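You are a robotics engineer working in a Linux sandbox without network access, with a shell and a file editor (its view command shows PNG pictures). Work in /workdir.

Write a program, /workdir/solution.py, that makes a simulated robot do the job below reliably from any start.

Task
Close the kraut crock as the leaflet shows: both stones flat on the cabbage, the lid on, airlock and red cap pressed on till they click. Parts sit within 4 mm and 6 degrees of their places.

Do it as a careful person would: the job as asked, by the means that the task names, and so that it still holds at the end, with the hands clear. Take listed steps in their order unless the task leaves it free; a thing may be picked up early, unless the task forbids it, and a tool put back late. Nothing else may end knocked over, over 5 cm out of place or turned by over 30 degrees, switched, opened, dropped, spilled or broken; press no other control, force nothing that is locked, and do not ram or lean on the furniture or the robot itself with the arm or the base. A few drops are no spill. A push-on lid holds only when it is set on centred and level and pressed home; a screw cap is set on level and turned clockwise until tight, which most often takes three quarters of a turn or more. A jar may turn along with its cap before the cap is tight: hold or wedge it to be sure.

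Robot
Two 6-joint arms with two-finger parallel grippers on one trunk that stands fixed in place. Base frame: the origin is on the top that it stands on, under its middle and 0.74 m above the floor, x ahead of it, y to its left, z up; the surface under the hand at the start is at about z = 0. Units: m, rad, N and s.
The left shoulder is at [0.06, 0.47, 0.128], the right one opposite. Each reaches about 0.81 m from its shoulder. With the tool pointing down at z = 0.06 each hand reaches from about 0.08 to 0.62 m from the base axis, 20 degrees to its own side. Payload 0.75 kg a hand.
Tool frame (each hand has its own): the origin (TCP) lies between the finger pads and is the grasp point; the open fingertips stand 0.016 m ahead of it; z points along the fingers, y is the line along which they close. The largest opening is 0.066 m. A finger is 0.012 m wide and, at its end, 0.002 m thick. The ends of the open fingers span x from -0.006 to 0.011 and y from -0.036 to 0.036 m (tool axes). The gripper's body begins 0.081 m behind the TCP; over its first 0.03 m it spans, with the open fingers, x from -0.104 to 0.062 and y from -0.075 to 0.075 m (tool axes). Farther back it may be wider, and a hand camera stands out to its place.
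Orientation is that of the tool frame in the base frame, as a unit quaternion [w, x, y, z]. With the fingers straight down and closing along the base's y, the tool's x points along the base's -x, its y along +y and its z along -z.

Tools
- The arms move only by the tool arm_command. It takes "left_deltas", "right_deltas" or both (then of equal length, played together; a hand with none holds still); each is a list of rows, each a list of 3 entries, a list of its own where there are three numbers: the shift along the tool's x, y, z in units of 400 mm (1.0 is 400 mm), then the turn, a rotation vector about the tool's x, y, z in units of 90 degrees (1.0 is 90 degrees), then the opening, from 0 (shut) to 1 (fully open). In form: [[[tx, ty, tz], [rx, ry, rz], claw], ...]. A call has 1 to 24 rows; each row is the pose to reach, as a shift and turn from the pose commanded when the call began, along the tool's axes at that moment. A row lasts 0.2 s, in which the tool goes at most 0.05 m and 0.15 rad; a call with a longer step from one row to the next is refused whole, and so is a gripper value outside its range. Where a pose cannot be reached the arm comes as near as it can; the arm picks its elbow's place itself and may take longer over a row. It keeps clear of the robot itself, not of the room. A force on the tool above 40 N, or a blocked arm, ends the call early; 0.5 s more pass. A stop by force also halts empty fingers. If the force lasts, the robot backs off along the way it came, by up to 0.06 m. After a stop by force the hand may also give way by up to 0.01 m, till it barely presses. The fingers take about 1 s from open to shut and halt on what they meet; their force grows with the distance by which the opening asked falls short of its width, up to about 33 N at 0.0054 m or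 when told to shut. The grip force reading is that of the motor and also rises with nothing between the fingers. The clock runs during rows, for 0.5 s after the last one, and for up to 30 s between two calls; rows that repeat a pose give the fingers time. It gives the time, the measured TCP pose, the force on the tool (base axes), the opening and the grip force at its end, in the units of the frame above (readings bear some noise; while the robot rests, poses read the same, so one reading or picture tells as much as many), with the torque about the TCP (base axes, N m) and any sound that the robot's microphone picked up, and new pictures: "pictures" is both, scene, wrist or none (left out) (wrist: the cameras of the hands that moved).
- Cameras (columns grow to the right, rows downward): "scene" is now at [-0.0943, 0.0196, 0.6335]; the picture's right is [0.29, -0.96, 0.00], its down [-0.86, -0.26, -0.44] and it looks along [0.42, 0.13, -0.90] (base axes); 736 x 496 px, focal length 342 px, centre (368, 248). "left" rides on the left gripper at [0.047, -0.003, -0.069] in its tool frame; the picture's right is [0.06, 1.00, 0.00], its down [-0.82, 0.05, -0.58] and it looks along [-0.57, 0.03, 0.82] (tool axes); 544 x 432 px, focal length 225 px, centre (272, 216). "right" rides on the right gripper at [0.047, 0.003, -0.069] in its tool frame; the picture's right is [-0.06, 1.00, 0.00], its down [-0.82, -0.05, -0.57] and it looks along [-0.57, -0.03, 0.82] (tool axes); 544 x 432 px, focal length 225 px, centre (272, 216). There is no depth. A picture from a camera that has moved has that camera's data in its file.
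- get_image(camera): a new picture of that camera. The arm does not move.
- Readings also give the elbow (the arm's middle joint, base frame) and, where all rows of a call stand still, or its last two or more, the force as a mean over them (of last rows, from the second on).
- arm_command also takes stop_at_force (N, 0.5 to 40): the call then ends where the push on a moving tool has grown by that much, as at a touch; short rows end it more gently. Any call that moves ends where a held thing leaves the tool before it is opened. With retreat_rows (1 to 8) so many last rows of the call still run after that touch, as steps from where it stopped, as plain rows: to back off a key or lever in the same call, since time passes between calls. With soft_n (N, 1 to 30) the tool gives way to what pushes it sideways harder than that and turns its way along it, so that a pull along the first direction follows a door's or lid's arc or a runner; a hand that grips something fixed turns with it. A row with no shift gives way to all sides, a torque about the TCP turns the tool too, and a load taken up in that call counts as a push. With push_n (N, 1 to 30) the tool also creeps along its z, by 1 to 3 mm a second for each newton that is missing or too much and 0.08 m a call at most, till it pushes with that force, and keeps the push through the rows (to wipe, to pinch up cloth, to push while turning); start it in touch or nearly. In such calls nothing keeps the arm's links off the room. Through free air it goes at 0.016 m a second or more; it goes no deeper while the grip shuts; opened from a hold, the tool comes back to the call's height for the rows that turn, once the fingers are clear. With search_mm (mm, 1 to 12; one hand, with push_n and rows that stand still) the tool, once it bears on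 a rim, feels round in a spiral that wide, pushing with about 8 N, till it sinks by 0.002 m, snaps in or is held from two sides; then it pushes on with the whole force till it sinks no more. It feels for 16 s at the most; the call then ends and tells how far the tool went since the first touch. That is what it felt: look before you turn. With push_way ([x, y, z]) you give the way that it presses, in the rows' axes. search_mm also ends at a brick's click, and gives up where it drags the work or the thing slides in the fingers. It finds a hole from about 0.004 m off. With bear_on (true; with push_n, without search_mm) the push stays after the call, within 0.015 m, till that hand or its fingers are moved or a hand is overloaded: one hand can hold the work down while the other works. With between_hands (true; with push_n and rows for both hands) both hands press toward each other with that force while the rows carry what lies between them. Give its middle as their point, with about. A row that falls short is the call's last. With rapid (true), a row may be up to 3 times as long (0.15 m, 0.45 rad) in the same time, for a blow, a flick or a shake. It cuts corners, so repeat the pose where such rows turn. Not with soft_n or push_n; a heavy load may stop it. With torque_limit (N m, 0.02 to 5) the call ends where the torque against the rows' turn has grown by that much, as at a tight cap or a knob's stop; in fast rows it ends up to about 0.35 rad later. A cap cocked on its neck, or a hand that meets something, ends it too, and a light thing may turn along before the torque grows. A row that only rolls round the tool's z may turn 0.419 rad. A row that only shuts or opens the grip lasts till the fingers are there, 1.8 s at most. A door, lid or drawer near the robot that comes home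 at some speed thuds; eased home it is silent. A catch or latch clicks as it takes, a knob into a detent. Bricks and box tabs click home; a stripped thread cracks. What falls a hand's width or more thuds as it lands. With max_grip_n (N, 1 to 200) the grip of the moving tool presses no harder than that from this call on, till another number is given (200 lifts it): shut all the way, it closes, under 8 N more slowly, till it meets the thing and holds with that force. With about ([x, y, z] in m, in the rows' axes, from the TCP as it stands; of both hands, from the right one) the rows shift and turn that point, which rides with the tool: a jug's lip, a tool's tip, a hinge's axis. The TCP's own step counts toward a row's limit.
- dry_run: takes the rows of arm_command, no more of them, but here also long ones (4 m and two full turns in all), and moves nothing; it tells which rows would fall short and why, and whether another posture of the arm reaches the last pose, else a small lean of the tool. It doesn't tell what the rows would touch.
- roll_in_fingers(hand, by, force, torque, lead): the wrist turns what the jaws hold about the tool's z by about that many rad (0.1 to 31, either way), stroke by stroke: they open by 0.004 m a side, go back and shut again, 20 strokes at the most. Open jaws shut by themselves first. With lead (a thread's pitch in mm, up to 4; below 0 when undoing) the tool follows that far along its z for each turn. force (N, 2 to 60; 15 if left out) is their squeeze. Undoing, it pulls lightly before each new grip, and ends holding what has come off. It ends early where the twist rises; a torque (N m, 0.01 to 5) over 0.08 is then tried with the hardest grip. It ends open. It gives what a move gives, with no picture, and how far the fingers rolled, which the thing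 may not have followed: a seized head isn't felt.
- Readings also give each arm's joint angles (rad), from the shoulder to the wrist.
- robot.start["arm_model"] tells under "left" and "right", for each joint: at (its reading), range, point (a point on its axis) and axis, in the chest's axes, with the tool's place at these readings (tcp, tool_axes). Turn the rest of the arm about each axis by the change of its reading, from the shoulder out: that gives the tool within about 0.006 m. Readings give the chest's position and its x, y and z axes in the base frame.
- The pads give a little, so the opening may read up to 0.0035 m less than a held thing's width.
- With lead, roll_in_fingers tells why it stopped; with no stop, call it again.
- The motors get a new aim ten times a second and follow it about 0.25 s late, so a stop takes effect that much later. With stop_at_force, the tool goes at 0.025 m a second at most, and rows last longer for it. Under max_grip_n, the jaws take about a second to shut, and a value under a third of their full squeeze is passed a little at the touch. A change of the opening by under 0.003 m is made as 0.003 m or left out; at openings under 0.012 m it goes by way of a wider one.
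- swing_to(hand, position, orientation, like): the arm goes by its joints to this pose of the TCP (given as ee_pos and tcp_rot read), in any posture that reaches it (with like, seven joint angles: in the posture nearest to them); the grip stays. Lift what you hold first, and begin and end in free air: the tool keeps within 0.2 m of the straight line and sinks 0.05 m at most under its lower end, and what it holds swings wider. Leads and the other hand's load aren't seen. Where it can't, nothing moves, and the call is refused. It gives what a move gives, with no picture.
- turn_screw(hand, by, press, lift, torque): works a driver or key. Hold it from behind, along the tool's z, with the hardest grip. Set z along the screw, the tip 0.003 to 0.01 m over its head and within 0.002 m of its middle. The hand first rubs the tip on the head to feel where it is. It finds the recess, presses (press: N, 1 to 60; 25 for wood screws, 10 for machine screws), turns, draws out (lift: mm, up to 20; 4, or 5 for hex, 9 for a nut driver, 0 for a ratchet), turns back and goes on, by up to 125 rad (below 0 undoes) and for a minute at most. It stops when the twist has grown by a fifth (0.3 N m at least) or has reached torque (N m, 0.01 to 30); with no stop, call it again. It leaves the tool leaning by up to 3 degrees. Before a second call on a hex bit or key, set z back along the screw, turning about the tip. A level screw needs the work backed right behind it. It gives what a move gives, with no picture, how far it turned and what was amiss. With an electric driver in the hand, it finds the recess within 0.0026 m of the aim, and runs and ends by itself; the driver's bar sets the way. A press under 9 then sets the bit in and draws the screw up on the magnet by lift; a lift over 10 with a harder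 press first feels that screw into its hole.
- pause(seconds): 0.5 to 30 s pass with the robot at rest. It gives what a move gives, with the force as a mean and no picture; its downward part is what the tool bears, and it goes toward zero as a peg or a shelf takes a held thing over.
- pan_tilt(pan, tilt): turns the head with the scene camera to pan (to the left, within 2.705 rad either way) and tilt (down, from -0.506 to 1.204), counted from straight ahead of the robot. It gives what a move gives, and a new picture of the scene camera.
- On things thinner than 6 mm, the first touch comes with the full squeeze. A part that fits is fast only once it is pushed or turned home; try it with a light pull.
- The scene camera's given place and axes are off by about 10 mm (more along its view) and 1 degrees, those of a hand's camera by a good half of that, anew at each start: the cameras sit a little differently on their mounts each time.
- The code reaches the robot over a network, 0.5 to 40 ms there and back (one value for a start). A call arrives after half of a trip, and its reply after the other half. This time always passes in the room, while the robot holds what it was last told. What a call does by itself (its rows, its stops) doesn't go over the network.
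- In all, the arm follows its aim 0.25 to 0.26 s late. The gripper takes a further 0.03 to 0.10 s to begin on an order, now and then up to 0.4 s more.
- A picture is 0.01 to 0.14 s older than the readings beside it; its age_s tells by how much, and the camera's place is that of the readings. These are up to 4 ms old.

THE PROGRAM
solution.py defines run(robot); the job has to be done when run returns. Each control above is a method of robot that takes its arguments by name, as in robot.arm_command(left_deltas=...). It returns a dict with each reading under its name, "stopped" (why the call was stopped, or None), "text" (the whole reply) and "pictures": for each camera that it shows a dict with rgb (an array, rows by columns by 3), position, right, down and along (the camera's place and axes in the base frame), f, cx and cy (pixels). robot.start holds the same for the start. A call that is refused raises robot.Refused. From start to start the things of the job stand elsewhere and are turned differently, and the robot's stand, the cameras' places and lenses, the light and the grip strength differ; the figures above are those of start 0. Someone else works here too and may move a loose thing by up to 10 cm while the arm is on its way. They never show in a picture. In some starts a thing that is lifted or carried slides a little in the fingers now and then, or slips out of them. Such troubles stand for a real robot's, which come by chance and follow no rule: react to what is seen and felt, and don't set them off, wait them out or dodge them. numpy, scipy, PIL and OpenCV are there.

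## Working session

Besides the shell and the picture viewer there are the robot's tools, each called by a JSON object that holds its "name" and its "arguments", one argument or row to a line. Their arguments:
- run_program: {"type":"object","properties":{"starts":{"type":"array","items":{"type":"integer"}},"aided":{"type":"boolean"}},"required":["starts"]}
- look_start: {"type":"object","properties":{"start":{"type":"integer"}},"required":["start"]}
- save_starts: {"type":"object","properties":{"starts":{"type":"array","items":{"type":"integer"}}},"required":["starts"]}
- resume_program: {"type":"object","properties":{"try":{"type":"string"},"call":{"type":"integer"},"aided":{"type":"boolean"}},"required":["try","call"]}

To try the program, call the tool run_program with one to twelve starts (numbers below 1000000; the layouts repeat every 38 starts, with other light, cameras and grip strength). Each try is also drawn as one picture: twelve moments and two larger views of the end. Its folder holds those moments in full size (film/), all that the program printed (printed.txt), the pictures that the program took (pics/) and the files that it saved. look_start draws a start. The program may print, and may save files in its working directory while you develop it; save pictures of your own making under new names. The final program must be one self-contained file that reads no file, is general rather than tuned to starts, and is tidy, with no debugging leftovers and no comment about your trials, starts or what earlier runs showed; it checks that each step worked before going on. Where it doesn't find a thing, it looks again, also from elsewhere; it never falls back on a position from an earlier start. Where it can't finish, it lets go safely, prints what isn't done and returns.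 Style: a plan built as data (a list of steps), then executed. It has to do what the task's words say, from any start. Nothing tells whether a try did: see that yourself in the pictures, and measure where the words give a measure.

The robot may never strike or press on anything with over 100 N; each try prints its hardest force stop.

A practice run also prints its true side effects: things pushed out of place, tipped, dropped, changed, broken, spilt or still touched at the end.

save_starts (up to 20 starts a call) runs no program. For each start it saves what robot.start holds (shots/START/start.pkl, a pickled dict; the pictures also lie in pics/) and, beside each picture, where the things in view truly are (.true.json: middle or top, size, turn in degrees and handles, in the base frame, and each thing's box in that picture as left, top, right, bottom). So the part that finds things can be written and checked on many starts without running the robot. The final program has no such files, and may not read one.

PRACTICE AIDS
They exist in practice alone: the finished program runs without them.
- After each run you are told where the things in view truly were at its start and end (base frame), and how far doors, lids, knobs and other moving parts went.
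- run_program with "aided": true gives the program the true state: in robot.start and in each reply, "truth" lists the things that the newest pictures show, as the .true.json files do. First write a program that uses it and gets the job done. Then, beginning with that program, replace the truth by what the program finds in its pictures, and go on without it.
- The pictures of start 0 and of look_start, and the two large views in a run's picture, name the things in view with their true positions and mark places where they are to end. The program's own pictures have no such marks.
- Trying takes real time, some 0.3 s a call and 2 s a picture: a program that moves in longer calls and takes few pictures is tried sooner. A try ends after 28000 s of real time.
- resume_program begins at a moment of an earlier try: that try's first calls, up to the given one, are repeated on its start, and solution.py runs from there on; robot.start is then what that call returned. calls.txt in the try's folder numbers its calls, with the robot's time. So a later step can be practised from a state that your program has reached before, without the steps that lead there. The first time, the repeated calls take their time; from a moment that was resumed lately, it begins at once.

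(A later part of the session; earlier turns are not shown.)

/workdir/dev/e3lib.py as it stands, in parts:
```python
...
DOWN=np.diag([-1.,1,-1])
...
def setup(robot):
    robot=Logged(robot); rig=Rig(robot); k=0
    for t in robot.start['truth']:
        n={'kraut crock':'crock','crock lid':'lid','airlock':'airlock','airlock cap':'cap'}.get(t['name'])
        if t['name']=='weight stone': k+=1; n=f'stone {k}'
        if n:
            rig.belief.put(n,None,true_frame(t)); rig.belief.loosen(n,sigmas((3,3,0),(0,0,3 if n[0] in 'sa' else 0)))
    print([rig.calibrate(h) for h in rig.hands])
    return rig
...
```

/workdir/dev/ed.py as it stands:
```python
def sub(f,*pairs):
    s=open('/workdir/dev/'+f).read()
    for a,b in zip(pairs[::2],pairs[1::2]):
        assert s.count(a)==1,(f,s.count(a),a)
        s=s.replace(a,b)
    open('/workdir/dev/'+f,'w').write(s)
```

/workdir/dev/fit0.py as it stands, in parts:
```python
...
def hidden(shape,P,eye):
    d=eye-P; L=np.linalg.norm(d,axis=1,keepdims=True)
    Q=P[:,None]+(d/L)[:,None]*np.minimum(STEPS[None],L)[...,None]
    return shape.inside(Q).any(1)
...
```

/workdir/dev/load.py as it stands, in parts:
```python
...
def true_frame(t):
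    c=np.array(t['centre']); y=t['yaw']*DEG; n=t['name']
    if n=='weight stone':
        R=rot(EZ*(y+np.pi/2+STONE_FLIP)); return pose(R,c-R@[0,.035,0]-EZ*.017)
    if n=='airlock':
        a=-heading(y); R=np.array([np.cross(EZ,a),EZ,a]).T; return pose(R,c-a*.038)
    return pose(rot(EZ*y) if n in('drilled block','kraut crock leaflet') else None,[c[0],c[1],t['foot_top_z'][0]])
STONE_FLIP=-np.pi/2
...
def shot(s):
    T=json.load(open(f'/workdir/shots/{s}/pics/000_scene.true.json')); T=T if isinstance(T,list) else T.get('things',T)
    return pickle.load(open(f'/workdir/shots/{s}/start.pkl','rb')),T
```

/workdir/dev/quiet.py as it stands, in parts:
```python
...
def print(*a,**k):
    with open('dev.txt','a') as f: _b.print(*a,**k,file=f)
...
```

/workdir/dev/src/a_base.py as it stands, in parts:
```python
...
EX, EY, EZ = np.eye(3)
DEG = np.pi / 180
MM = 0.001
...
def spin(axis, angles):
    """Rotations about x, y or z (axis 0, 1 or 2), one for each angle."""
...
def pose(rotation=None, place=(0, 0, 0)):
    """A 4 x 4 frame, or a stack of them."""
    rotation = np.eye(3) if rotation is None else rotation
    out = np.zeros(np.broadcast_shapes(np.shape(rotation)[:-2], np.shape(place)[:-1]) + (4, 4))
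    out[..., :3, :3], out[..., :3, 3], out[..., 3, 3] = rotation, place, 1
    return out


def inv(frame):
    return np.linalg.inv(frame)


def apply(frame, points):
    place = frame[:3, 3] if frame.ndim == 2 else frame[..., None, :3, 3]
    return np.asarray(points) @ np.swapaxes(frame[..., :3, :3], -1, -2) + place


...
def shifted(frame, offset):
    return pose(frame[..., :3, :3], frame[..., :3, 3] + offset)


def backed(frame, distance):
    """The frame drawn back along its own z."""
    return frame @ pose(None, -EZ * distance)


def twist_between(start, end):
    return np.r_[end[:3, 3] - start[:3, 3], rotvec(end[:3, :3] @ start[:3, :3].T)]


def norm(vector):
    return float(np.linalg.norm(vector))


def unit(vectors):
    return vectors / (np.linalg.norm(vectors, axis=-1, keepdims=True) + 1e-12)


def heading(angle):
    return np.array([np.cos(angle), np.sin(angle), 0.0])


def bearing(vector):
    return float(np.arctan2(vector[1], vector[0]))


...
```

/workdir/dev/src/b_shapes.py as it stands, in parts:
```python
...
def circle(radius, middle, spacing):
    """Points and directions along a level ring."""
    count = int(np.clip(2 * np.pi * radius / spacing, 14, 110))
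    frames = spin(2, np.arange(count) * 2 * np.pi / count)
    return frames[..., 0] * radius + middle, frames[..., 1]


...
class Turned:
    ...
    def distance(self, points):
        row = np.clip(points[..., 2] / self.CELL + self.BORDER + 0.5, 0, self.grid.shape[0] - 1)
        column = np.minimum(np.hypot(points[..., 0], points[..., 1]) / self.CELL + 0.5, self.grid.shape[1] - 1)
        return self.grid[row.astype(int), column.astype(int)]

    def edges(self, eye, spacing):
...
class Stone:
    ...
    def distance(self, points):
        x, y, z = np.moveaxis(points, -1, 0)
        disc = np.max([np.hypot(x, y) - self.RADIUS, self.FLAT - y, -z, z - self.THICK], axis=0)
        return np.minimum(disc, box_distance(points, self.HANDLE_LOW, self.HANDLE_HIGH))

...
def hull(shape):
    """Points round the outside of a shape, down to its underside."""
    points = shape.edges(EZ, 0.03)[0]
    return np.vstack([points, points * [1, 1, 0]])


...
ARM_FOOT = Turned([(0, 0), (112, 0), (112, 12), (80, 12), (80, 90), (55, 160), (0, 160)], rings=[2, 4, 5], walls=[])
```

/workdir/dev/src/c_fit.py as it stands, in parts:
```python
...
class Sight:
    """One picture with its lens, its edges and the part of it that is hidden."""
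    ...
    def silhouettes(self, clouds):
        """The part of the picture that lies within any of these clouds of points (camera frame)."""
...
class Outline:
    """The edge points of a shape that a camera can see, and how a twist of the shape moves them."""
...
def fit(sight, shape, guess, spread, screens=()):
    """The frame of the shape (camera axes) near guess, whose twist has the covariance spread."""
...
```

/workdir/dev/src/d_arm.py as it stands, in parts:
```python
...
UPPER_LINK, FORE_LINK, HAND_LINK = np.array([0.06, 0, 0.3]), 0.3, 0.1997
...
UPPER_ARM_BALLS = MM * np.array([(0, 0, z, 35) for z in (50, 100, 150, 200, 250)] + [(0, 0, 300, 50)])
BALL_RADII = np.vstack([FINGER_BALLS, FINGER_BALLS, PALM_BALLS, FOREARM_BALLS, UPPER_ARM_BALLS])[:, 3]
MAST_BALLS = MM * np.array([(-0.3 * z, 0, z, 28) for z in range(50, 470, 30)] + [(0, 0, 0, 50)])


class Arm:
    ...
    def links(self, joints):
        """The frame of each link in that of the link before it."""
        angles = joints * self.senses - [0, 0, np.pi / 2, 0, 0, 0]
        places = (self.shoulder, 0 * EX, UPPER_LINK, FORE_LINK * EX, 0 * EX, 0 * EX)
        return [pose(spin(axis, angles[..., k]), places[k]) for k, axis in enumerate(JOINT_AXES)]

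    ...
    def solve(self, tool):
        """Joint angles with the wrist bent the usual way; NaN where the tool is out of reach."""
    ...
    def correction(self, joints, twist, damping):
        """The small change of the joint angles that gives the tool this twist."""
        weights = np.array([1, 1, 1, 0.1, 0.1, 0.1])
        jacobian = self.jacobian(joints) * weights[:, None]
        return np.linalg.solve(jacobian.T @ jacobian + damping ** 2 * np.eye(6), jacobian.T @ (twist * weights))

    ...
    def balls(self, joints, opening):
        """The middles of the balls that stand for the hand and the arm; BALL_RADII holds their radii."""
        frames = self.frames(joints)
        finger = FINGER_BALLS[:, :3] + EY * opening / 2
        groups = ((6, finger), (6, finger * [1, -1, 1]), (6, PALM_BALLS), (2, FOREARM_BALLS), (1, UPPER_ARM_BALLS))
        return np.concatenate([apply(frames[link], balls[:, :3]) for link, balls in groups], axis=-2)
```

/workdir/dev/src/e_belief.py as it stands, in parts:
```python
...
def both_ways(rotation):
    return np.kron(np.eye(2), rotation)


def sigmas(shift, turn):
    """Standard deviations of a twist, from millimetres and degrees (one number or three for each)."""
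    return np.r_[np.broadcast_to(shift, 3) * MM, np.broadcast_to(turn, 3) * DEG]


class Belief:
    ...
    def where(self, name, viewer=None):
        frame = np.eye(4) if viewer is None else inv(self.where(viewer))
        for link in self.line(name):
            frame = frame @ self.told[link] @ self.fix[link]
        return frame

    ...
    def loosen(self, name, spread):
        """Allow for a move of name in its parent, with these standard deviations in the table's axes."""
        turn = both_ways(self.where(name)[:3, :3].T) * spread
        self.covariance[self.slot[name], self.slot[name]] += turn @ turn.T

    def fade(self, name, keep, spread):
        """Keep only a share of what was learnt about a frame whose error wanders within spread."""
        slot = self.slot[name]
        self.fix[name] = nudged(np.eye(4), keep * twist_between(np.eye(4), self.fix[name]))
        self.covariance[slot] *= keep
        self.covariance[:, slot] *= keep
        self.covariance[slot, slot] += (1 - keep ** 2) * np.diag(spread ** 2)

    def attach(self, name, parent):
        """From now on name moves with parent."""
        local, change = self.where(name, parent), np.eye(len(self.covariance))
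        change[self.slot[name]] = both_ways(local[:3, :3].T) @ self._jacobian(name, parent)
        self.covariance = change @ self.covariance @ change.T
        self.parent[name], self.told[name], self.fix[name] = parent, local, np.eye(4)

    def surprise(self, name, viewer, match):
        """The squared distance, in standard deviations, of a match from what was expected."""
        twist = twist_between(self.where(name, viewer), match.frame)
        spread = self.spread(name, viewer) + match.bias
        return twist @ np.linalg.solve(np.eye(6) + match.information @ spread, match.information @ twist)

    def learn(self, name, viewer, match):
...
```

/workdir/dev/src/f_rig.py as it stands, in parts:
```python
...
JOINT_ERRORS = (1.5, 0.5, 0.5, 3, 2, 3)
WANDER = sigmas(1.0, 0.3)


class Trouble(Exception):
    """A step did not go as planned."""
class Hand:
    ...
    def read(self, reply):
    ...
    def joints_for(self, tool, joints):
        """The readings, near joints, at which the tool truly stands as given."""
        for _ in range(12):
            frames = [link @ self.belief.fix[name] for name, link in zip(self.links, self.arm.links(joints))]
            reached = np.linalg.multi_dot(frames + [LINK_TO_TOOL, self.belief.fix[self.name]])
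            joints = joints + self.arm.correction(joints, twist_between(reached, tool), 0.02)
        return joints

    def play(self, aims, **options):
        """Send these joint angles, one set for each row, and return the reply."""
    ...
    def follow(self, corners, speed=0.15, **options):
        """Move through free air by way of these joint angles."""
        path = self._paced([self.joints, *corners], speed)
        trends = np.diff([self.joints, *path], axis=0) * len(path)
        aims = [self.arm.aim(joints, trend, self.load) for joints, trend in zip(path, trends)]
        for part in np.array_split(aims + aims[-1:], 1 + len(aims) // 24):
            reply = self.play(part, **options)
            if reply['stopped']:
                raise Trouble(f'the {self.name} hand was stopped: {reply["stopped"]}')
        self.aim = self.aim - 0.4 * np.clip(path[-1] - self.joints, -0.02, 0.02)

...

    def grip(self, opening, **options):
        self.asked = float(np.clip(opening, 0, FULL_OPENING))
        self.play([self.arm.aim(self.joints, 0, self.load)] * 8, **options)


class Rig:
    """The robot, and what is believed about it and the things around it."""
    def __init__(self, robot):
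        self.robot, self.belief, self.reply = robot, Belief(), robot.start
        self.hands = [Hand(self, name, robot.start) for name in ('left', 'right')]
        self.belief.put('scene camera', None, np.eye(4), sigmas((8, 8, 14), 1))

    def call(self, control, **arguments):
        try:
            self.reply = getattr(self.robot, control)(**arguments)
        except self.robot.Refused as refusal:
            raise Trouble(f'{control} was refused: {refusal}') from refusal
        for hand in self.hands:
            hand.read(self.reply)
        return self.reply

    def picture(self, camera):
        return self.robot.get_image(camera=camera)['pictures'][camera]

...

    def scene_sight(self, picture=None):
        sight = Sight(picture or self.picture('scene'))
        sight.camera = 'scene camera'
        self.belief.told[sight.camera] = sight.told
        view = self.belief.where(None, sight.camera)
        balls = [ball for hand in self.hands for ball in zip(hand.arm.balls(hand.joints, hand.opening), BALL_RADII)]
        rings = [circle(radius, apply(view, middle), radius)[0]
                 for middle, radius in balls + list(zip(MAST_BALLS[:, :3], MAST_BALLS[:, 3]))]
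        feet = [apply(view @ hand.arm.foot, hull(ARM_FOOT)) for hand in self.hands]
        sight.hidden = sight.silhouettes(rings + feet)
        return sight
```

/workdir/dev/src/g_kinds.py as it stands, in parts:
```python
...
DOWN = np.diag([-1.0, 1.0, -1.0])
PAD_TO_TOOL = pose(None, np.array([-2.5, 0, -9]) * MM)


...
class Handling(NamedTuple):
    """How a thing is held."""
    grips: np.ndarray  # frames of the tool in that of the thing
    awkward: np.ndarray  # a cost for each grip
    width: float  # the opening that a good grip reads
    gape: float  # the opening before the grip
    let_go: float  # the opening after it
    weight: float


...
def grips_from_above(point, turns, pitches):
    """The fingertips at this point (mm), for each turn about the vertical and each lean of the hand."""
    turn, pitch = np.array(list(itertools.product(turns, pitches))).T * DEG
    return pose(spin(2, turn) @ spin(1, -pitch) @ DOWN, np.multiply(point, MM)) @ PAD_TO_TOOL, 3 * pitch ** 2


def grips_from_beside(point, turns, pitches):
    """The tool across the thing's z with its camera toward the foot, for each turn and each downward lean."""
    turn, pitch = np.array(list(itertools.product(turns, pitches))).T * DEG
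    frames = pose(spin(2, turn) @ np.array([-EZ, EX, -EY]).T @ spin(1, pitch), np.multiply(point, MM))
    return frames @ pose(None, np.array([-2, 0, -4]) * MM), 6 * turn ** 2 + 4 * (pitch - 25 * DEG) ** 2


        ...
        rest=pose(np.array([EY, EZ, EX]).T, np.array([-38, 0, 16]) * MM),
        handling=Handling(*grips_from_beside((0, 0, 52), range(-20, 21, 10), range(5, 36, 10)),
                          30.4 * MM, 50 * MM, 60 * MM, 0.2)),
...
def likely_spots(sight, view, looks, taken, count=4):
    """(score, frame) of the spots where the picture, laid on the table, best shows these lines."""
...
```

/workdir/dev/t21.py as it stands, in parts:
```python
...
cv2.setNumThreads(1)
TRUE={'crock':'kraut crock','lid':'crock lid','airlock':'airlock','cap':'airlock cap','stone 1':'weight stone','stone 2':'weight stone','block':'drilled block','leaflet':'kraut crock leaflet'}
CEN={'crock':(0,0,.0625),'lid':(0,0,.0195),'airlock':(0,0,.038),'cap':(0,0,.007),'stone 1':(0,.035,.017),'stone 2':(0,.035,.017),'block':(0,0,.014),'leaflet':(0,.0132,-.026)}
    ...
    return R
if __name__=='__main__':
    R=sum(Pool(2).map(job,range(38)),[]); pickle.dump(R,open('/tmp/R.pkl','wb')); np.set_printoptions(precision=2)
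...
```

```bash
cd /workdir/dev; python - <<'E'
from ed import sub
sub('src/b_shapes.py','''        row = np.clip(points[..., 2] / self.CELL + self.BORDER + 0.5, 0, self.grid.shape[0] - 1)
        column = np.minimum(np.hypot(points[..., 0], points[..., 1]) / self.CELL + 0.5, self.grid.shape[1] - 1)
        return self.grid[row.astype(int), column.astype(int)]
''','''        x, y, z = np.moveaxis(points / self.CELL, -1, 0)
        row, column = z + self.BORDER + 0.5, np.sqrt(x * x + y * y) + 0.5
        near_row, near_column = np.clip(row, 0, self.grid.shape[0] - 1), np.minimum(column, self.grid.shape[1] - 1)
        beyond = np.maximum(abs(row - near_row), column - near_column) * self.CELL
        return self.grid[near_row.astype(int), near_column.astype(int)] + beyond
''')
sub('src/d_arm.py','''MAST_BALLS = MM * np.array([(-0.3 * z, 0, z, 28) for z in range(50, 470, 30)] + [(0, 0, 0, 50)])
''','''MAST_TOP, MAST_RADIUS, MAST_FOOT_RADIUS = np.array([-0.135, 0, 0.45]), 0.03, 0.05
''')
sub('src/f_rig.py','''        rings = [circle(radius, apply(view, middle), radius)[0]
                 for middle, radius in balls + list(zip(MAST_BALLS[:, :3], MAST_BALLS[:, 3]))]
''','''        balls += [(share * MAST_TOP, MAST_RADIUS if share else MAST_FOOT_RADIUS) for share in np.linspace(0, 1, 16)]
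        rings = [circle(radius, apply(view, middle), radius)[0] for middle, radius in balls]
''','''    def scene_sight(self, picture=None):
        sight = Sight(picture or self.picture('scene'))
''','''    def scene_sight(self, pan=0.0):
        if pan == self.pan:
            sight = Sight(self.picture('scene'))
        else:
            sight = Sight(self.call('pan_tilt', pan=pan, tilt=HEAD_TILT)['pictures']['scene'])
            self.belief.fade('scene camera', 0.98, SCENE_CAMERA_ERROR)
            self.pan = pan
''','''sigmas((8, 8, 14), 1))
''','''SCENE_CAMERA_ERROR)
        self.pan, self.clicks = None, 0
''','''WANDER = sigmas(1.0, 0.3)
''','''WANDER = sigmas(1.0, 0.3)
SCENE_CAMERA_ERROR = sigmas((8, 8, 14), 1)
HEAD_TILT = 1.0
''','''            hand.read(self.reply)
''','''            hand.read(self.reply)
        self.clicks += any(line.startswith('heard') and ('snap' in line or 'click' in line)
                           for line in self.reply['text'].splitlines())
''','''        self.aim = self.aim - 0.4 *''','''        if abs(path[-1] - self.joints).max() > 0.08:
            raise Trouble(f'the {self.name} arm fell short')
        self.aim = self.aim - 0.4 *''','''    def grip(self, opening, **options):''','''    def press(self, tool, force):
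        """Press down with this force, keeping over the given frame."""
        joints = self.joints_for(shifted(tool, EZ * (self.tool - tool)[2, 3]), self.joints)
        trend = self.arm.correction(joints, np.r_[-0.02 * EZ * (force > 0), 0, 0, 0], 0.01)
        aim = self.arm.aim(joints, trend, -force)
        return not self.play([*np.linspace(self.aim, aim, 5)[1:], aim, aim, aim])['stopped']

    def rest(self):
        """Tell the arm to stay just where it is."""
        tool = self.arm.tool(self.arm.aim(self.joints, 0, self.load))
        self.aim = self.arm.aim(self.joints, 0, self.load)
        self.rig.call('swing_to', hand=self.name, position=tool[:3, 3].tolist(),
                      orientation=np.roll(Rotation.from_matrix(tool[:3, :3]).as_quat(), 1).tolist(),
                      like=np.insert(self.aim, 2, 0).tolist())

    def grip(self, opening, **options):''')
E
cat > src/h_world.py <<'E'


# ---------------------------------------------------------------- keeping track of the things

GOOD_FIT, GOOD_FIND, SURPRISING = 0.52, 1.3, 22
SEAT_HEIGHTS = {'stone 1': 72 * MM, 'stone 2': 72 * MM, 'lid': 117 * MM, 'airlock': 19.2 * MM, 'cap': 66 * MM}


def sliding(name, shift, turn):
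    """The spread of a thing that slides and turns on a level surface."""
    return sigmas((shift, shift, 0), (0, 0, turn if len(KINDS[name].looks.yaws) > 1 else 0))


class World:
    """Where the things are. A thing is lost until it is found, and again when it is not seen where it should be."""

    def __init__(self, rig):
        self.rig, self.belief, self.lost = rig, rig.belief, set(KINDS)

    def knows(self, name):
        return name in self.belief.parent and not self.lost.intersection(self.belief.line(name))

    def held_by(self, hand):
        return next((name for name in KINDS if self.belief.parent.get(name) == hand.name), None)

    def marker(self, name):
        """What is seen of a thing: of the closed crock, its lid."""
        return 'lid' if self.belief.parent.get('lid') == name else name

    def screens(self, sight, but):
        return [(kind.shape, self.belief.where(name, sight.camera))
                for name, kind in KINDS.items() if name != but and self.knows(name)]

    def observe(self, sight, name):
        """Learn from a thing near its expected place: True if it is there, False if not, None if it is hidden."""
        pair, shape, screens = (name, sight.camera), KINDS[name].shape, self.screens(sight, name)
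        guess = self.belief.where(*pair)
        expected = Outline(sight, shape, guess, screens)
        if len(expected.points) < 16 or expected.share < 0.15:
            return None
        match = fit(sight, shape, guess, 2 * self.belief.spread(*pair) + np.diag(sigmas(3, 2) ** 2), screens)
        if match.quality > GOOD_FIT + 0.08 and match.share > 0.3 and self.belief.surprise(*pair, match) > SURPRISING:
            base = self.belief.line(name)[0]
            if base in KINDS:
                self.belief.loosen(base, sliding(base, 6, 6))
            if base != name:
                self.belief.loosen(name, sigmas(1, 1) if base in KINDS else sigmas(4, 5))
        if match.quality < GOOD_FIT or self.belief.surprise(*pair, match) > 2 * SURPRISING:
            return False if expected.share > 0.5 else None
        self.belief.learn(*pair, match)
        return True

    def best_match(self, sight, name, spots):
        """(merit, match) for the best of these (score, frame) pairs."""
        kind, view, screens = KINDS[name], self.belief.where(None, sight.camera), self.screens(sight, name)
        outside = hull(kind.shape)
        turn = both_ways(view[:3, :3]) @ sliding(name, 0, 8)
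        best = 0, None, None
        for score, frame in spots:
            guess = view @ frame
            if any(shape.distance(apply(inv(other) @ guess, outside.mean(0))) < 5 * MM for shape, other in screens):
                continue
            ray = np.r_[guess[:3, 3] * 0.02 + unit(guess[:3, 3]) * 0.004, 0, 0, 0]
            spread = np.diag(sigmas(2 + 50 * outside[:, 0].max(), 2) ** 2) + np.outer(ray, ray) + np.outer(turn, turn)
            match = fit(sight, kind.shape, guess, spread, screens)
            merit = score / max(match.share, 0.6) ** 0.5 + match.quality * min(1, 2 * match.share)
            if match.quality > GOOD_FIT and merit > best[0]:
                best = merit, match, frame
        return best

    def detect(self, sight, name):
        """Look for a lost thing all over the table."""
        marker, view = self.marker(name), self.belief.where(None, sight.camera)
        lift = np.eye(4) if marker == name else self.belief.where(marker, name)
        taken = sight.silhouettes([apply(frame, hull(shape)) for shape, frame in self.screens(sight, name)])
        spots = likely_spots(sight, view @ pose(None, EZ * lift[2, 3]), KINDS[marker].looks, taken)
        merit, match, frame = self.best_match(sight, marker,
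                                              [(score, spot @ KINDS[name].rest @ lift) for score, spot in spots])
        if merit < GOOD_FIND:
            return
        if name not in self.belief.parent or self.belief.line(name) != [name] \
                or self.belief.surprise(marker, sight.camera, match) > SURPRISING:
            self.belief.put(name, None, frame @ inv(lift))
            self.belief.loosen(name, sliding(name, 60, 30))
        if self.belief.surprise(marker, sight.camera, match) < 2 * SURPRISING:
            self.belief.learn(marker, sight.camera, match)
            self.lost.discard(name)

    def detect_on(self, sight, name, support):
        """Look for a lost part on its seat, however it is turned."""
        yaws = range(0, 360, 20) if KINDS[name] is WEIGHT_STONE else [0]
        seat = self.belief.where(support) @ pose(None, EZ * SEAT_HEIGHTS[name])
        merit, match, frame = self.best_match(sight, name, [(0, seat @ pose(spin(2, yaw * DEG))) for yaw in yaws])
        if merit > 0.6:
            self.belief.put(name, support, inv(self.belief.where(support)) @ frame, sigmas(4, 6))
            self.belief.learn(name, sight.camera, match)
            self.lost.discard(name)

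    def review(self, sight):
        """Check the things on the table against a picture, and look for those that are lost."""
        for name in KINDS:
            if self.knows(name) and self.belief.parent[name] is None:
                if self.observe(sight, self.marker(name)) is False:
                    self.lost.add(name)
        for name in KINDS:
            support = self.belief.parent.get(name)
            if name in self.lost:
                self.detect(sight, name)
            if name in self.lost and support in KINDS and self.knows(support):
                self.detect_on(sight, name, support)
E
cat > src/i_plan.py <<'E'


# ---------------------------------------------------------------- choosing grips and ways

LOWEST = np.array([-2.5, -1.6, 0.45, -2.0, 0.25, -2.88])
HIGHEST = np.array([2.5, 1.15, 2.85, 2.0, 2.12, 2.88])
EASE = np.array([0.1, 0.1, 0.25, 0.3, 0.12, 0.12])
ROOM = 0.015  # the gap over which the cost of passing near something fades
RELAY_COST = 3.0


def strain(joints):
    """The cost of a posture; infinite where it is out of reach."""
    margin = np.nan_to_num(np.minimum(joints - LOWEST, HIGHEST - joints), nan=-1)
    return np.where(margin.min(-1) < 0, np.inf, 2.5 * np.exp(-abs(margin) / EASE).sum(-1))


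def rod_distance(points, start, end):
    share = np.clip((points - start) @ (end - start) / norm(end - start) ** 2, 0, 1)
    return np.linalg.norm(points - start - share[..., None] * (end - start), axis=-1)


class Planner:
    """Postures and ways for one hand that keep clear of everything but the part that it handles."""

    def __init__(self, world, hand, part=None):
        self.hand, self.arm, belief = hand, hand.arm, world.belief
        self.bodies = [(kind.shape, inv(belief.where(name))) for name, kind in KINDS.items()
                       if name in belief.parent and part not in belief.line(name)]
        self.bodies += [(ARM_FOOT, inv(each.arm.foot)) for each in world.rig.hands]
        other = next(each for each in world.rig.hands if each is not hand)
        shoulder, _, elbow, wrist, _, _, tool = (frame[:3, 3] for frame in other.arm.frames(other.joints))
        self.rods = [(0 * EZ, 1.4 * MAST_TOP, 0.04), (shoulder, elbow, 0.08), (elbow, wrist, 0.06),
                     (wrist, (wrist + tool) / 2, 0.12)]
        held = world.held_by(hand)
        self.cargo = apply(belief.where(held, hand.name), hull(KINDS[held].shape)) if held else np.zeros((0, 3))

    def gaps(self, points, radii):
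        """The least gap between these balls and each obstacle; the table comes first."""
        distances = [points[..., 2], 0.78 - abs(points[..., 1])]
        distances += [shape.distance(apply(frame, points)) for shape, frame in self.bodies]
        distances += [rod_distance(points, start, end) - radius for start, end, radius in self.rods]
        return np.stack([(distance - radii).min(-1) for distance in distances], -1)

    def arm_gaps(self, joints, opening, cargo=np.zeros((0, 3))):
        outer = slice(-len(UPPER_ARM_BALLS))
        points = [self.arm.balls(joints, opening)[..., outer, :], apply(self.arm.tool(joints), cargo)]
        return self.gaps(np.concatenate(points, -2), np.r_[BALL_RADII[outer], np.full(len(cargo), 2 * MM)])

    def costs(self, tools, opening, rise):
        """The cost of working with the tool at each of these frames, coming from behind or from above."""
        stages = [tools, backed(tools, 0.035), backed(tools, 0.07), shifted(tools, EZ * rise)]
        joints = self.arm.solve(np.stack(stages, -3))
        costs = strain(joints).max(-1) + np.where(np.ptp(joints, axis=-2).max(-1) < 1, 0, np.inf)
        fine = np.isfinite(costs)
        gaps = self.arm_gaps(joints[fine], opening).min(-2)
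        costs[fine] += np.where(gaps.min(-1) < 0, np.inf, 4 * np.exp(-abs(gaps[:, 1:]) / ROOM).sum(-1))
        return costs

    def raised(self, joints, height, pull=0.0):
        """A posture like this one with the tool at least so high, and nearer to the shoulder by pull."""
        tool = self.arm.tool(joints)
        wrist = tool[:3, 3] - HAND_LINK * tool[:3, 2] - self.arm.shoulder
        lift = max(0, height - tool[2, 3])
        reach = np.sqrt(max(max(0.56, norm(wrist)) ** 2 - (wrist[2] + lift) ** 2, 0.04))
        inward = max(norm(wrist[:2]) - reach, 0) + min(pull, max(norm(wrist[:2]) - 0.2, 0))
        goal = shifted(tool, EZ * lift - heading(bearing(wrist)) * inward)
        for share in np.r_[1 / np.arange(6, 0, -1), 1]:
            joints = joints + self.arm.correction(joints, share * twist_between(self.arm.tool(joints), goal), 0.02)
        return np.clip(joints, LOWEST - 0.05, HIGHEST + 0.05)

    def way_to(self, goal):
        """The corners, in joint angles, of the freest short way to this posture."""
        start, ways, costs = self.hand.joints, [], []
        heights = (0, 0.1, 0.16, 0.22, 0.28, 0.34)
        for pull in (0, 0.1):
            outs, ins = ([self.raised(end, height, pull) for height in heights] for end in (start, goal))
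            ways += [[start, out, into, goal] for out, into in itertools.product(outs, ins)]
        opening = max(self.hand.opening, self.hand.asked)
        allowed = np.minimum(self.arm_gaps(np.array([start, goal]), opening, self.cargo).min(0) - 2 * MM, 8 * MM)
        for way in ways:
            path = np.vstack([np.linspace(a, b, 2 + int(norm(b - a) / 0.05)) for a, b in zip(way, way[1:])])
            gaps = self.arm_gaps(path, opening, self.cargo)
            steps = np.linalg.norm(np.gradient(path, axis=0) * [1, 1, 1, 0.3, 0.5, 0.2], axis=1)
            cost = steps @ (1 + 30 * np.exp(-np.maximum(gaps, 0) / (1.5 * ROOM)).sum(1))
            costs.append(cost if (gaps > allowed).all() else np.inf)
        if np.isinf(min(costs)):
            raise Trouble(f'there is no free way for the {self.hand.name} hand')
        return ways[np.argmin(costs)][1:]

    def free_spots(self, name):
        """Frames in which a part could be laid on the table, well clear of the other things."""
        kind = KINDS[name]
        places = np.array(list(itertools.product(np.arange(0.12, 0.43, 0.05), np.arange(-0.35, 0.36, 0.05), [0])))
        frames = pose(spin(2, np.arange(0, 360, 30) * DEG), places[:, None]) @ kind.rest
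        gaps = self.gaps(apply(frames, hull(kind.shape)), 0)[..., 1:].min(-1)
        best = np.argsort(0.2 * abs(places[:, 1]) - np.minimum(np.median(gaps, 1), 0.07))[:12]
        return frames[best][gaps[best] > 0.02]


class Routes:
    """The cheapest ways of getting a part to each of some seats: straight there, or laid down once on the way."""

    def __init__(self, world, name, seats, rise, whim):
        handling, belief = KINDS[name].handling, world.belief
        planners = [Planner(world, hand, name) for hand in world.rig.hands]
        grips = [handling.grips] * 2
        awkward = np.tile(handling.awkward, 2) + whim(2 * len(handling.grips))
        holder = [planner for planner in planners if world.held_by(planner.hand) == name]
        if holder:
            planners, awkward = planners + holder, np.r_[awkward, 0]
            grips.append(belief.where(holder[0].hand.name, name)[None])

        def table(frames, opening, height):
            return np.hstack([planner.costs(frames[:, None] @ some, opening, height)
                              for planner, some in zip(planners, grips)]) + awkward / 2

        take = table(belief.where(name)[None], handling.let_go if belief.parent[name] else handling.gape, 0.04)[0]
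        if holder:
            take = np.r_[np.full(len(take) - 1, np.inf), 0]
        put = table(seats, handling.let_go, rise)
        self.choices = [(planner.hand, grip) for planner, some in zip(planners, grips) for grip in some]
        self.costs, self.first, self.stops = (take + put).min(1), (take + put).argmin(1), [None] * len(seats)
        if self.costs.min() < put.min() + RELAY_COST:
            return
        spots = planners[-1].free_spots(name)
        for spot, lay in zip(spots, table(spots, handling.gape, 0.04)):
            costs = (take + lay).min() + RELAY_COST + (lay + put).min(1)
            for seat in np.flatnonzero(costs < self.costs):
                self.costs[seat], self.first[seat], self.stops[seat] = costs[seat], (take + lay).argmin(), spot
E
cat > t23.py <<'E'
from load import *
from multiprocessing import Pool
cv2.setNumThreads(1)
class Fake:
    def __init__(s,r): s.start=r
NAME={'kraut crock':'crock','crock lid':'lid','airlock':'airlock','airlock cap':'cap','drilled block':'block','kraut crock leaflet':'leaflet'}
def setj(h,q): h.joints=q; h.belief.told.update(zip(h.links,h.arm.links(q)))
def park(h): return h.arm.solve(pose(DOWN,h.arm.shoulder*[1,1,0]+[.22,0,.28]))
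def world_of(s):
    r,T=shot(s); rig=Rig(Fake(r)); w=World(rig); k=0
    for t in T:
        n=NAME.get(t['name']); F=true_frame(t)
        if not n: k+=1; n=f'stone {k}'
        if n=='leaflet': F=F@pose(None,[0,-.0965,0])@KINDS[n].rest
        w.belief.put(n,None,F); w.lost.discard(n)
    for h in rig.hands: setj(h,park(h))
    return w
def job(s):
    w=world_of(s); b=w.belief; out=f'{s:2d}'; z=lambda n:0
    for n,on,rise in(('stone 1','crock',.08),('stone 2','crock',.08),('lid','crock',.03),('airlock','lid',.04),('cap','airlock',.04)):
        if n not in b.parent: out+=' | none'; continue
        t0=time.time(); seats=b.where(on)@pose(spin(2,np.arange(0,360,15)*DEG),EZ*SEAT_HEIGHTS[n]); half=pose(spin(2,np.pi))
        if n=='stone 2': seats=(b.where('stone 1')@half)[None]
        R=Routes(w,n,seats,rise,z); c=R.costs+(Routes(w,'stone 2',seats@half,rise,z).costs if n=='stone 1' else 0); i=c.argmin(); h,G=R.choices[R.first[i]]
        tl=np.degrees(np.arccos(-(seats[i]@G)[2,2])); flag=''
        try:
            h.opening=h.asked=KINDS[n].handling.gape
            Planner(w,h).way_to(h.arm.solve(backed(b.where(n)@G,.07))); setj(h,h.arm.solve(b.where(n)@G)); b.attach(n,h.name); setj(h,h.arm.solve(shifted(h.tool,EZ*.04)))
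            way=Planner(w,h,n).way_to(h.arm.solve(shifted((seats[i] if R.stops[i] is None else R.stops[i])@G,EZ*rise)))
        except Exception as e: flag=repr(e)[:20]
        out+=f" | {h.name[0]} {R.costs[i]:4.1f} t{tl:2.0f}{' RELAY' if R.stops[i] is not None else ''} {flag}{time.time()-t0:.0f}s"
        b.put(n,on,inv(b.where(on))@seats[i]); setj(h,park(h))
    return out
if __name__=='__main__': print('\n'.join(Pool(2).map(job,range(38))))
E
export OMP_NUM_THREADS=1; time python t23.py
```

```text
 0 | l  2.4 t10 1s | l  4.6 t10 1s | r  2.1 t30 1s | r  2.1 t65 1s | r  4.7 t40 0s
 1 | r  2.5 t10 0s | l  4.3 t10 0s | r  1.9 t20 1s | r  7.0 t65 1s | r  3.6 t20 0s
 2 | l  2.1 t10 0s | l  4.6 t10 1s | r  1.6 t20 1s | r  1.4 t55 1s | r  9.0 t20 3s
 3 | r  3.5 t10 0s | l  5.9 t30 1s | r  2.0 t20 1s | r  1.5 t55 1s | r  3.6 t30 0s
 4 | l  3.1 t10 0s | l  4.3 t10 0s | r  1.7 t20 1s | r  1.6 t65 1s | r  5.5 t30 1s
 5 | l  3.2 t10 1s | l  3.8 t 0 0s | l  1.8 t20 1s | r  6.9 t65 1s | r  4.2 t30 1s
 6 | l  2.2 t 0 0s | l  3.9 t 0 0s | l  1.6 t20 1s | r  3.3 t55 1s | r  6.6 t40 3s
 7 | l  2.8 t10 1s | l  5.1 t20 1s | r  1.5 t20 1s | r  1.6 t55 1s | r  3.3 t20 1s
 8 | l  3.9 t20 1s | l  4.4 t10 0s | r  1.5 t10 1s | r  1.6 t55 1s | r  4.6 t30 1s
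 9 | l  3.0 t20 1s | l  5.9 t20 1s | r  1.6 t10 1s | r  1.4 t55 1s | r  3.0 t10 1s
10 | l  3.4 t20 1s | l  4.7 t10 1s | r  1.1 t10 1s | l  inf t85 LinAlgError('SVD did0s | r  3.3 t10 1s
11 | l  2.1 t 0 1s | l  4.5 t10 1s | l  2.0 t20 1s | l  2.4 t65 1s | l  3.9 t30 0s
12 | l  2.6 t10 0s | l  4.3 t10 0s | r  2.3 t30 1s | r  1.6 t55 1s | l  3.3 t20 0s
13 | l  2.6 t10 1s | l  4.0 t 0 1s | l  1.5 t10 1s | r  2.6 t65 1s | r  3.9 t30 1s
14 | r  2.5 t10 1s | l  7.5 t10 RELAY 1s | r  1.6 t10 1s | r 10.6 t75 1s | r  2.8 t10 0s
15 | l  3.0 t10 1s | l  4.9 t20 0s | r  1.2 t10 1s | r  7.1 t75 1s | r  3.7 t10 1s
16 | r  4.8 t20 1s | l  6.9 t20 1s | r  1.4 t10 1s | r  1.6 t65 1s | r  4.9 t10 1s
17 | l  3.0 t10 0s | l  5.3 t20 1s | r  1.8 t20 1s | r  7.9 t75 1s | l  3.6 t30 0s
18 | r  2.6 t10 0s | l  4.8 t10 1s | r  1.8 t20 1s | r  1.5 t55 1s | r  3.5 t20 0s
19 | l  2.1 t 0 0s | l  4.0 t 0 0s | l  1.9 t20 1s | r  2.9 t55 1s | r  5.8 t30 2s
20 | l  3.2 t20 0s | l  6.1 t20 1s | r  1.3 t10 1s | r  2.1 t55 1s | r  7.9 t10 2s
21 | r  3.4 t20 1s | l  6.7 t20 1s | r  1.3 t10 1s | r  2.4 t65 1s | r  2.9 t10 1s
22 | l  3.2 t20 0s | l  5.1 t20 0s | r  1.8 t20 1s | r  6.9 t75 1s | r  3.8 t30 0s
23 | l  3.0 t10 1s | l  4.6 t10 0s | r  1.2 t10 1s | r  9.2 t65 1s | r  2.9 t20 0s
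24 | l  3.0 t10 1s | l  4.0 t 0 0s | r  1.3 t10 1s | l  inf t85 LinAlgError('SVD did0s | r  3.5 t20 0s
25 | l  4.9 t20 1s | l  3.9 t 0 0s | l  1.8 t20 1s | r  4.9 t65 1s | r  4.8 t30 1s
26 | l  2.5 t10 0s | l  3.9 t 0 1s | l  1.3 t10 1s | r  1.6 t65 1s | r  5.0 t40 1s
27 | l  3.6 t20 0s | l  5.7 t20 1s | r  1.4 t10 1s | r  3.6 t65 1s | r  3.5 t20 0s
28 | r  2.9 t20 1s | l  5.7 t20 1s | r  1.1 t10 1s | r  1.8 t55 1s | r  7.2 t10 2s
29 | l  2.4 t 0 1s | l  4.1 t 0 0s | r  1.3 t10 1s | r  3.1 t65 1s | r  3.8 t20 0s
30 | r  3.1 t20 1s | l  7.5 t10 RELAY 1s | r  1.2 t10 1s | r  8.7 t75 1s | r  6.8 t10 3s
31 | r  3.1 t20 0s | r  4.6 t20 0s | l  2.2 t30 1s | l  1.3 t55 1s | l  4.0 t30 0s
32 | l  3.1 t20 1s | l  5.0 t20 1s | r  1.7 t20 1s | r  3.6 t65 1s | r  4.0 t30 0s
33 | l  5.4 t20 1s | l  3.5 t 0 0s | r  1.7 t20 1s | r  2.5 t65 1s | r  4.7 t30 1s
34 | l  1.9 t 0 1s | l  5.7 t10 1s | l  1.4 t20 1s | r  6.8 t65 1s | l  3.3 t10 0s
35 | l  2.5 t10 1s | l  4.5 t10 1s | r  2.2 t30 1s | l  inf t85 LinAlgError('SVD did0s | r  5.4 t30 0s
36 | l  2.9 t20 1s | l  5.3 t20 1s | r  1.3 t10 1s | r  3.7 t55 1s | r  4.4 t10 0s
37 | l  2.4 t10 1s | l  6.7 t20 1s | r  1.6 t10 1s | r  5.2 t65 1s | r  4.1 t10 1s
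numpy/linalg/_linalg.py:2431: RuntimeWarning: invalid value encountered in det
  r = _umath_linalg.det(a, signature=signature)
numpy/linalg/_linalg.py:2431: RuntimeWarning: invalid value encountered in det
  r = _umath_linalg.det(a, signature=signature)

real	1m9.403s
user	2m8.081s
sys	0m2.734s
```

```bash
cd /workdir/dev; python - <<'E'
from ed import sub
sub('src/g_kinds.py','''    awkward: np.ndarray  # a cost for each grip
''','''    awkward: np.ndarray  # a cost for each grip
    blind: np.ndarray  # a further cost where it gives the hand's camera a poor view of the seat
''','''    return pose(spin(2, turn) @ spin(1, -pitch) @ DOWN, np.multiply(point, MM)) @ PAD_TO_TOOL, 3 * pitch ** 2
''','''    frames = pose(spin(2, turn) @ spin(1, -pitch) @ DOWN, np.multiply(point, MM))
    return frames @ pose(None, np.array([-2.5, 0, -9]) * MM), 3 * pitch ** 2, 0 * pitch
''','''PAD_TO_TOOL = pose(None, np.array([-2.5, 0, -9]) * MM)
''','','''    """The tool across the thing's z with its camera toward the foot, for each turn and each downward lean."""
    turn, pitch = np.array(list(itertools.product(turns, pitches))).T * DEG
''','''    """The tool across the thing's z, for each turn and downward lean, its camera toward the foot or away."""
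    turn, pitch, roll = np.array(list(itertools.product(turns, pitches, (0, 180)))).T * DEG
''','''    return frames @ pose(None, np.array([-2, 0, -4]) * MM), 6 * turn ** 2 + 4 * (pitch - 25 * DEG) ** 2
''','''    blind = np.where((roll == 0) & (pitch > 0), 10 * (pitch - 30 * DEG) ** 2, np.inf)
    return frames @ pose(spin(2, roll)) @ pose(None, np.array([-2, 0, -4]) * MM), 6 * turn ** 2 + 3 * pitch ** 2, blind
''','range(5, 36, 10)','range(-25, 36, 10)')
sub('src/i_plan.py','''        holder = [planner''','''        blind = np.tile(handling.blind, 2)
        holder = [planner''','''            planners, awkward = planners + holder, np.r_[awkward, 0]
''','''            planners, awkward, blind = planners + holder, np.r_[awkward, 0], np.r_[blind, 0]
''','put = table(seats, handling.let_go, rise)','put = table(seats, handling.let_go, rise) + blind')
E
export OMP_NUM_THREADS=1; time python t23.py | cut -d'|' -f5 | paste - - - - -
```

```text
 r  2.7 t65 1s 	 r  7.5 t115 RELAY 2s 	 r  2.2 t65 1s 	 r  2.3 t65 1s 	 r  2.3 t65 1s 
 r  7.6 t65 2s 	 r  4.3 t65 1s 	 r  2.5 t65 1s 	 r  2.4 t65 1s 	 r  2.2 t65 1s 
 r  8.1 t105 RELAY 2s 	 l  3.1 t65 1s 	 r  2.6 t65 1s 	 r  3.2 t65 1s 	 r  6.4 t95 RELAY 2s 
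 r  7.9 t75 2s 	 r  2.2 t65 1s 	 r  8.0 t105 RELAY 2s 	 r  2.2 t65 1s 	 r  3.9 t55 1s 
 r  2.8 t65 1s 	 r  3.0 t65 1s 	 r  6.7 t105 RELAY 2s 	 r  9.0 t105 RELAY 2s 	 r  9.9 t95 RELAY 1s 
 r  5.5 t65 2s 	 r  2.2 t65 1s 	 r  4.2 t65 1s 	 r  2.4 t65 1s 	 r  3.7 t65 1s 
 r  6.3 t95 RELAY 2s 	 l  2.1 t65 1s 	 r  4.3 t65 1s 	 r  3.1 t65 1s 	 r  7.4 t65 2s 
 r  8.0 t105 RELAY 2s 	 r  4.4 t65 1s 	 r  5.8 t65 2s 		
real	1m16.589s
user	2m18.432s
sys	0m4.339s
```

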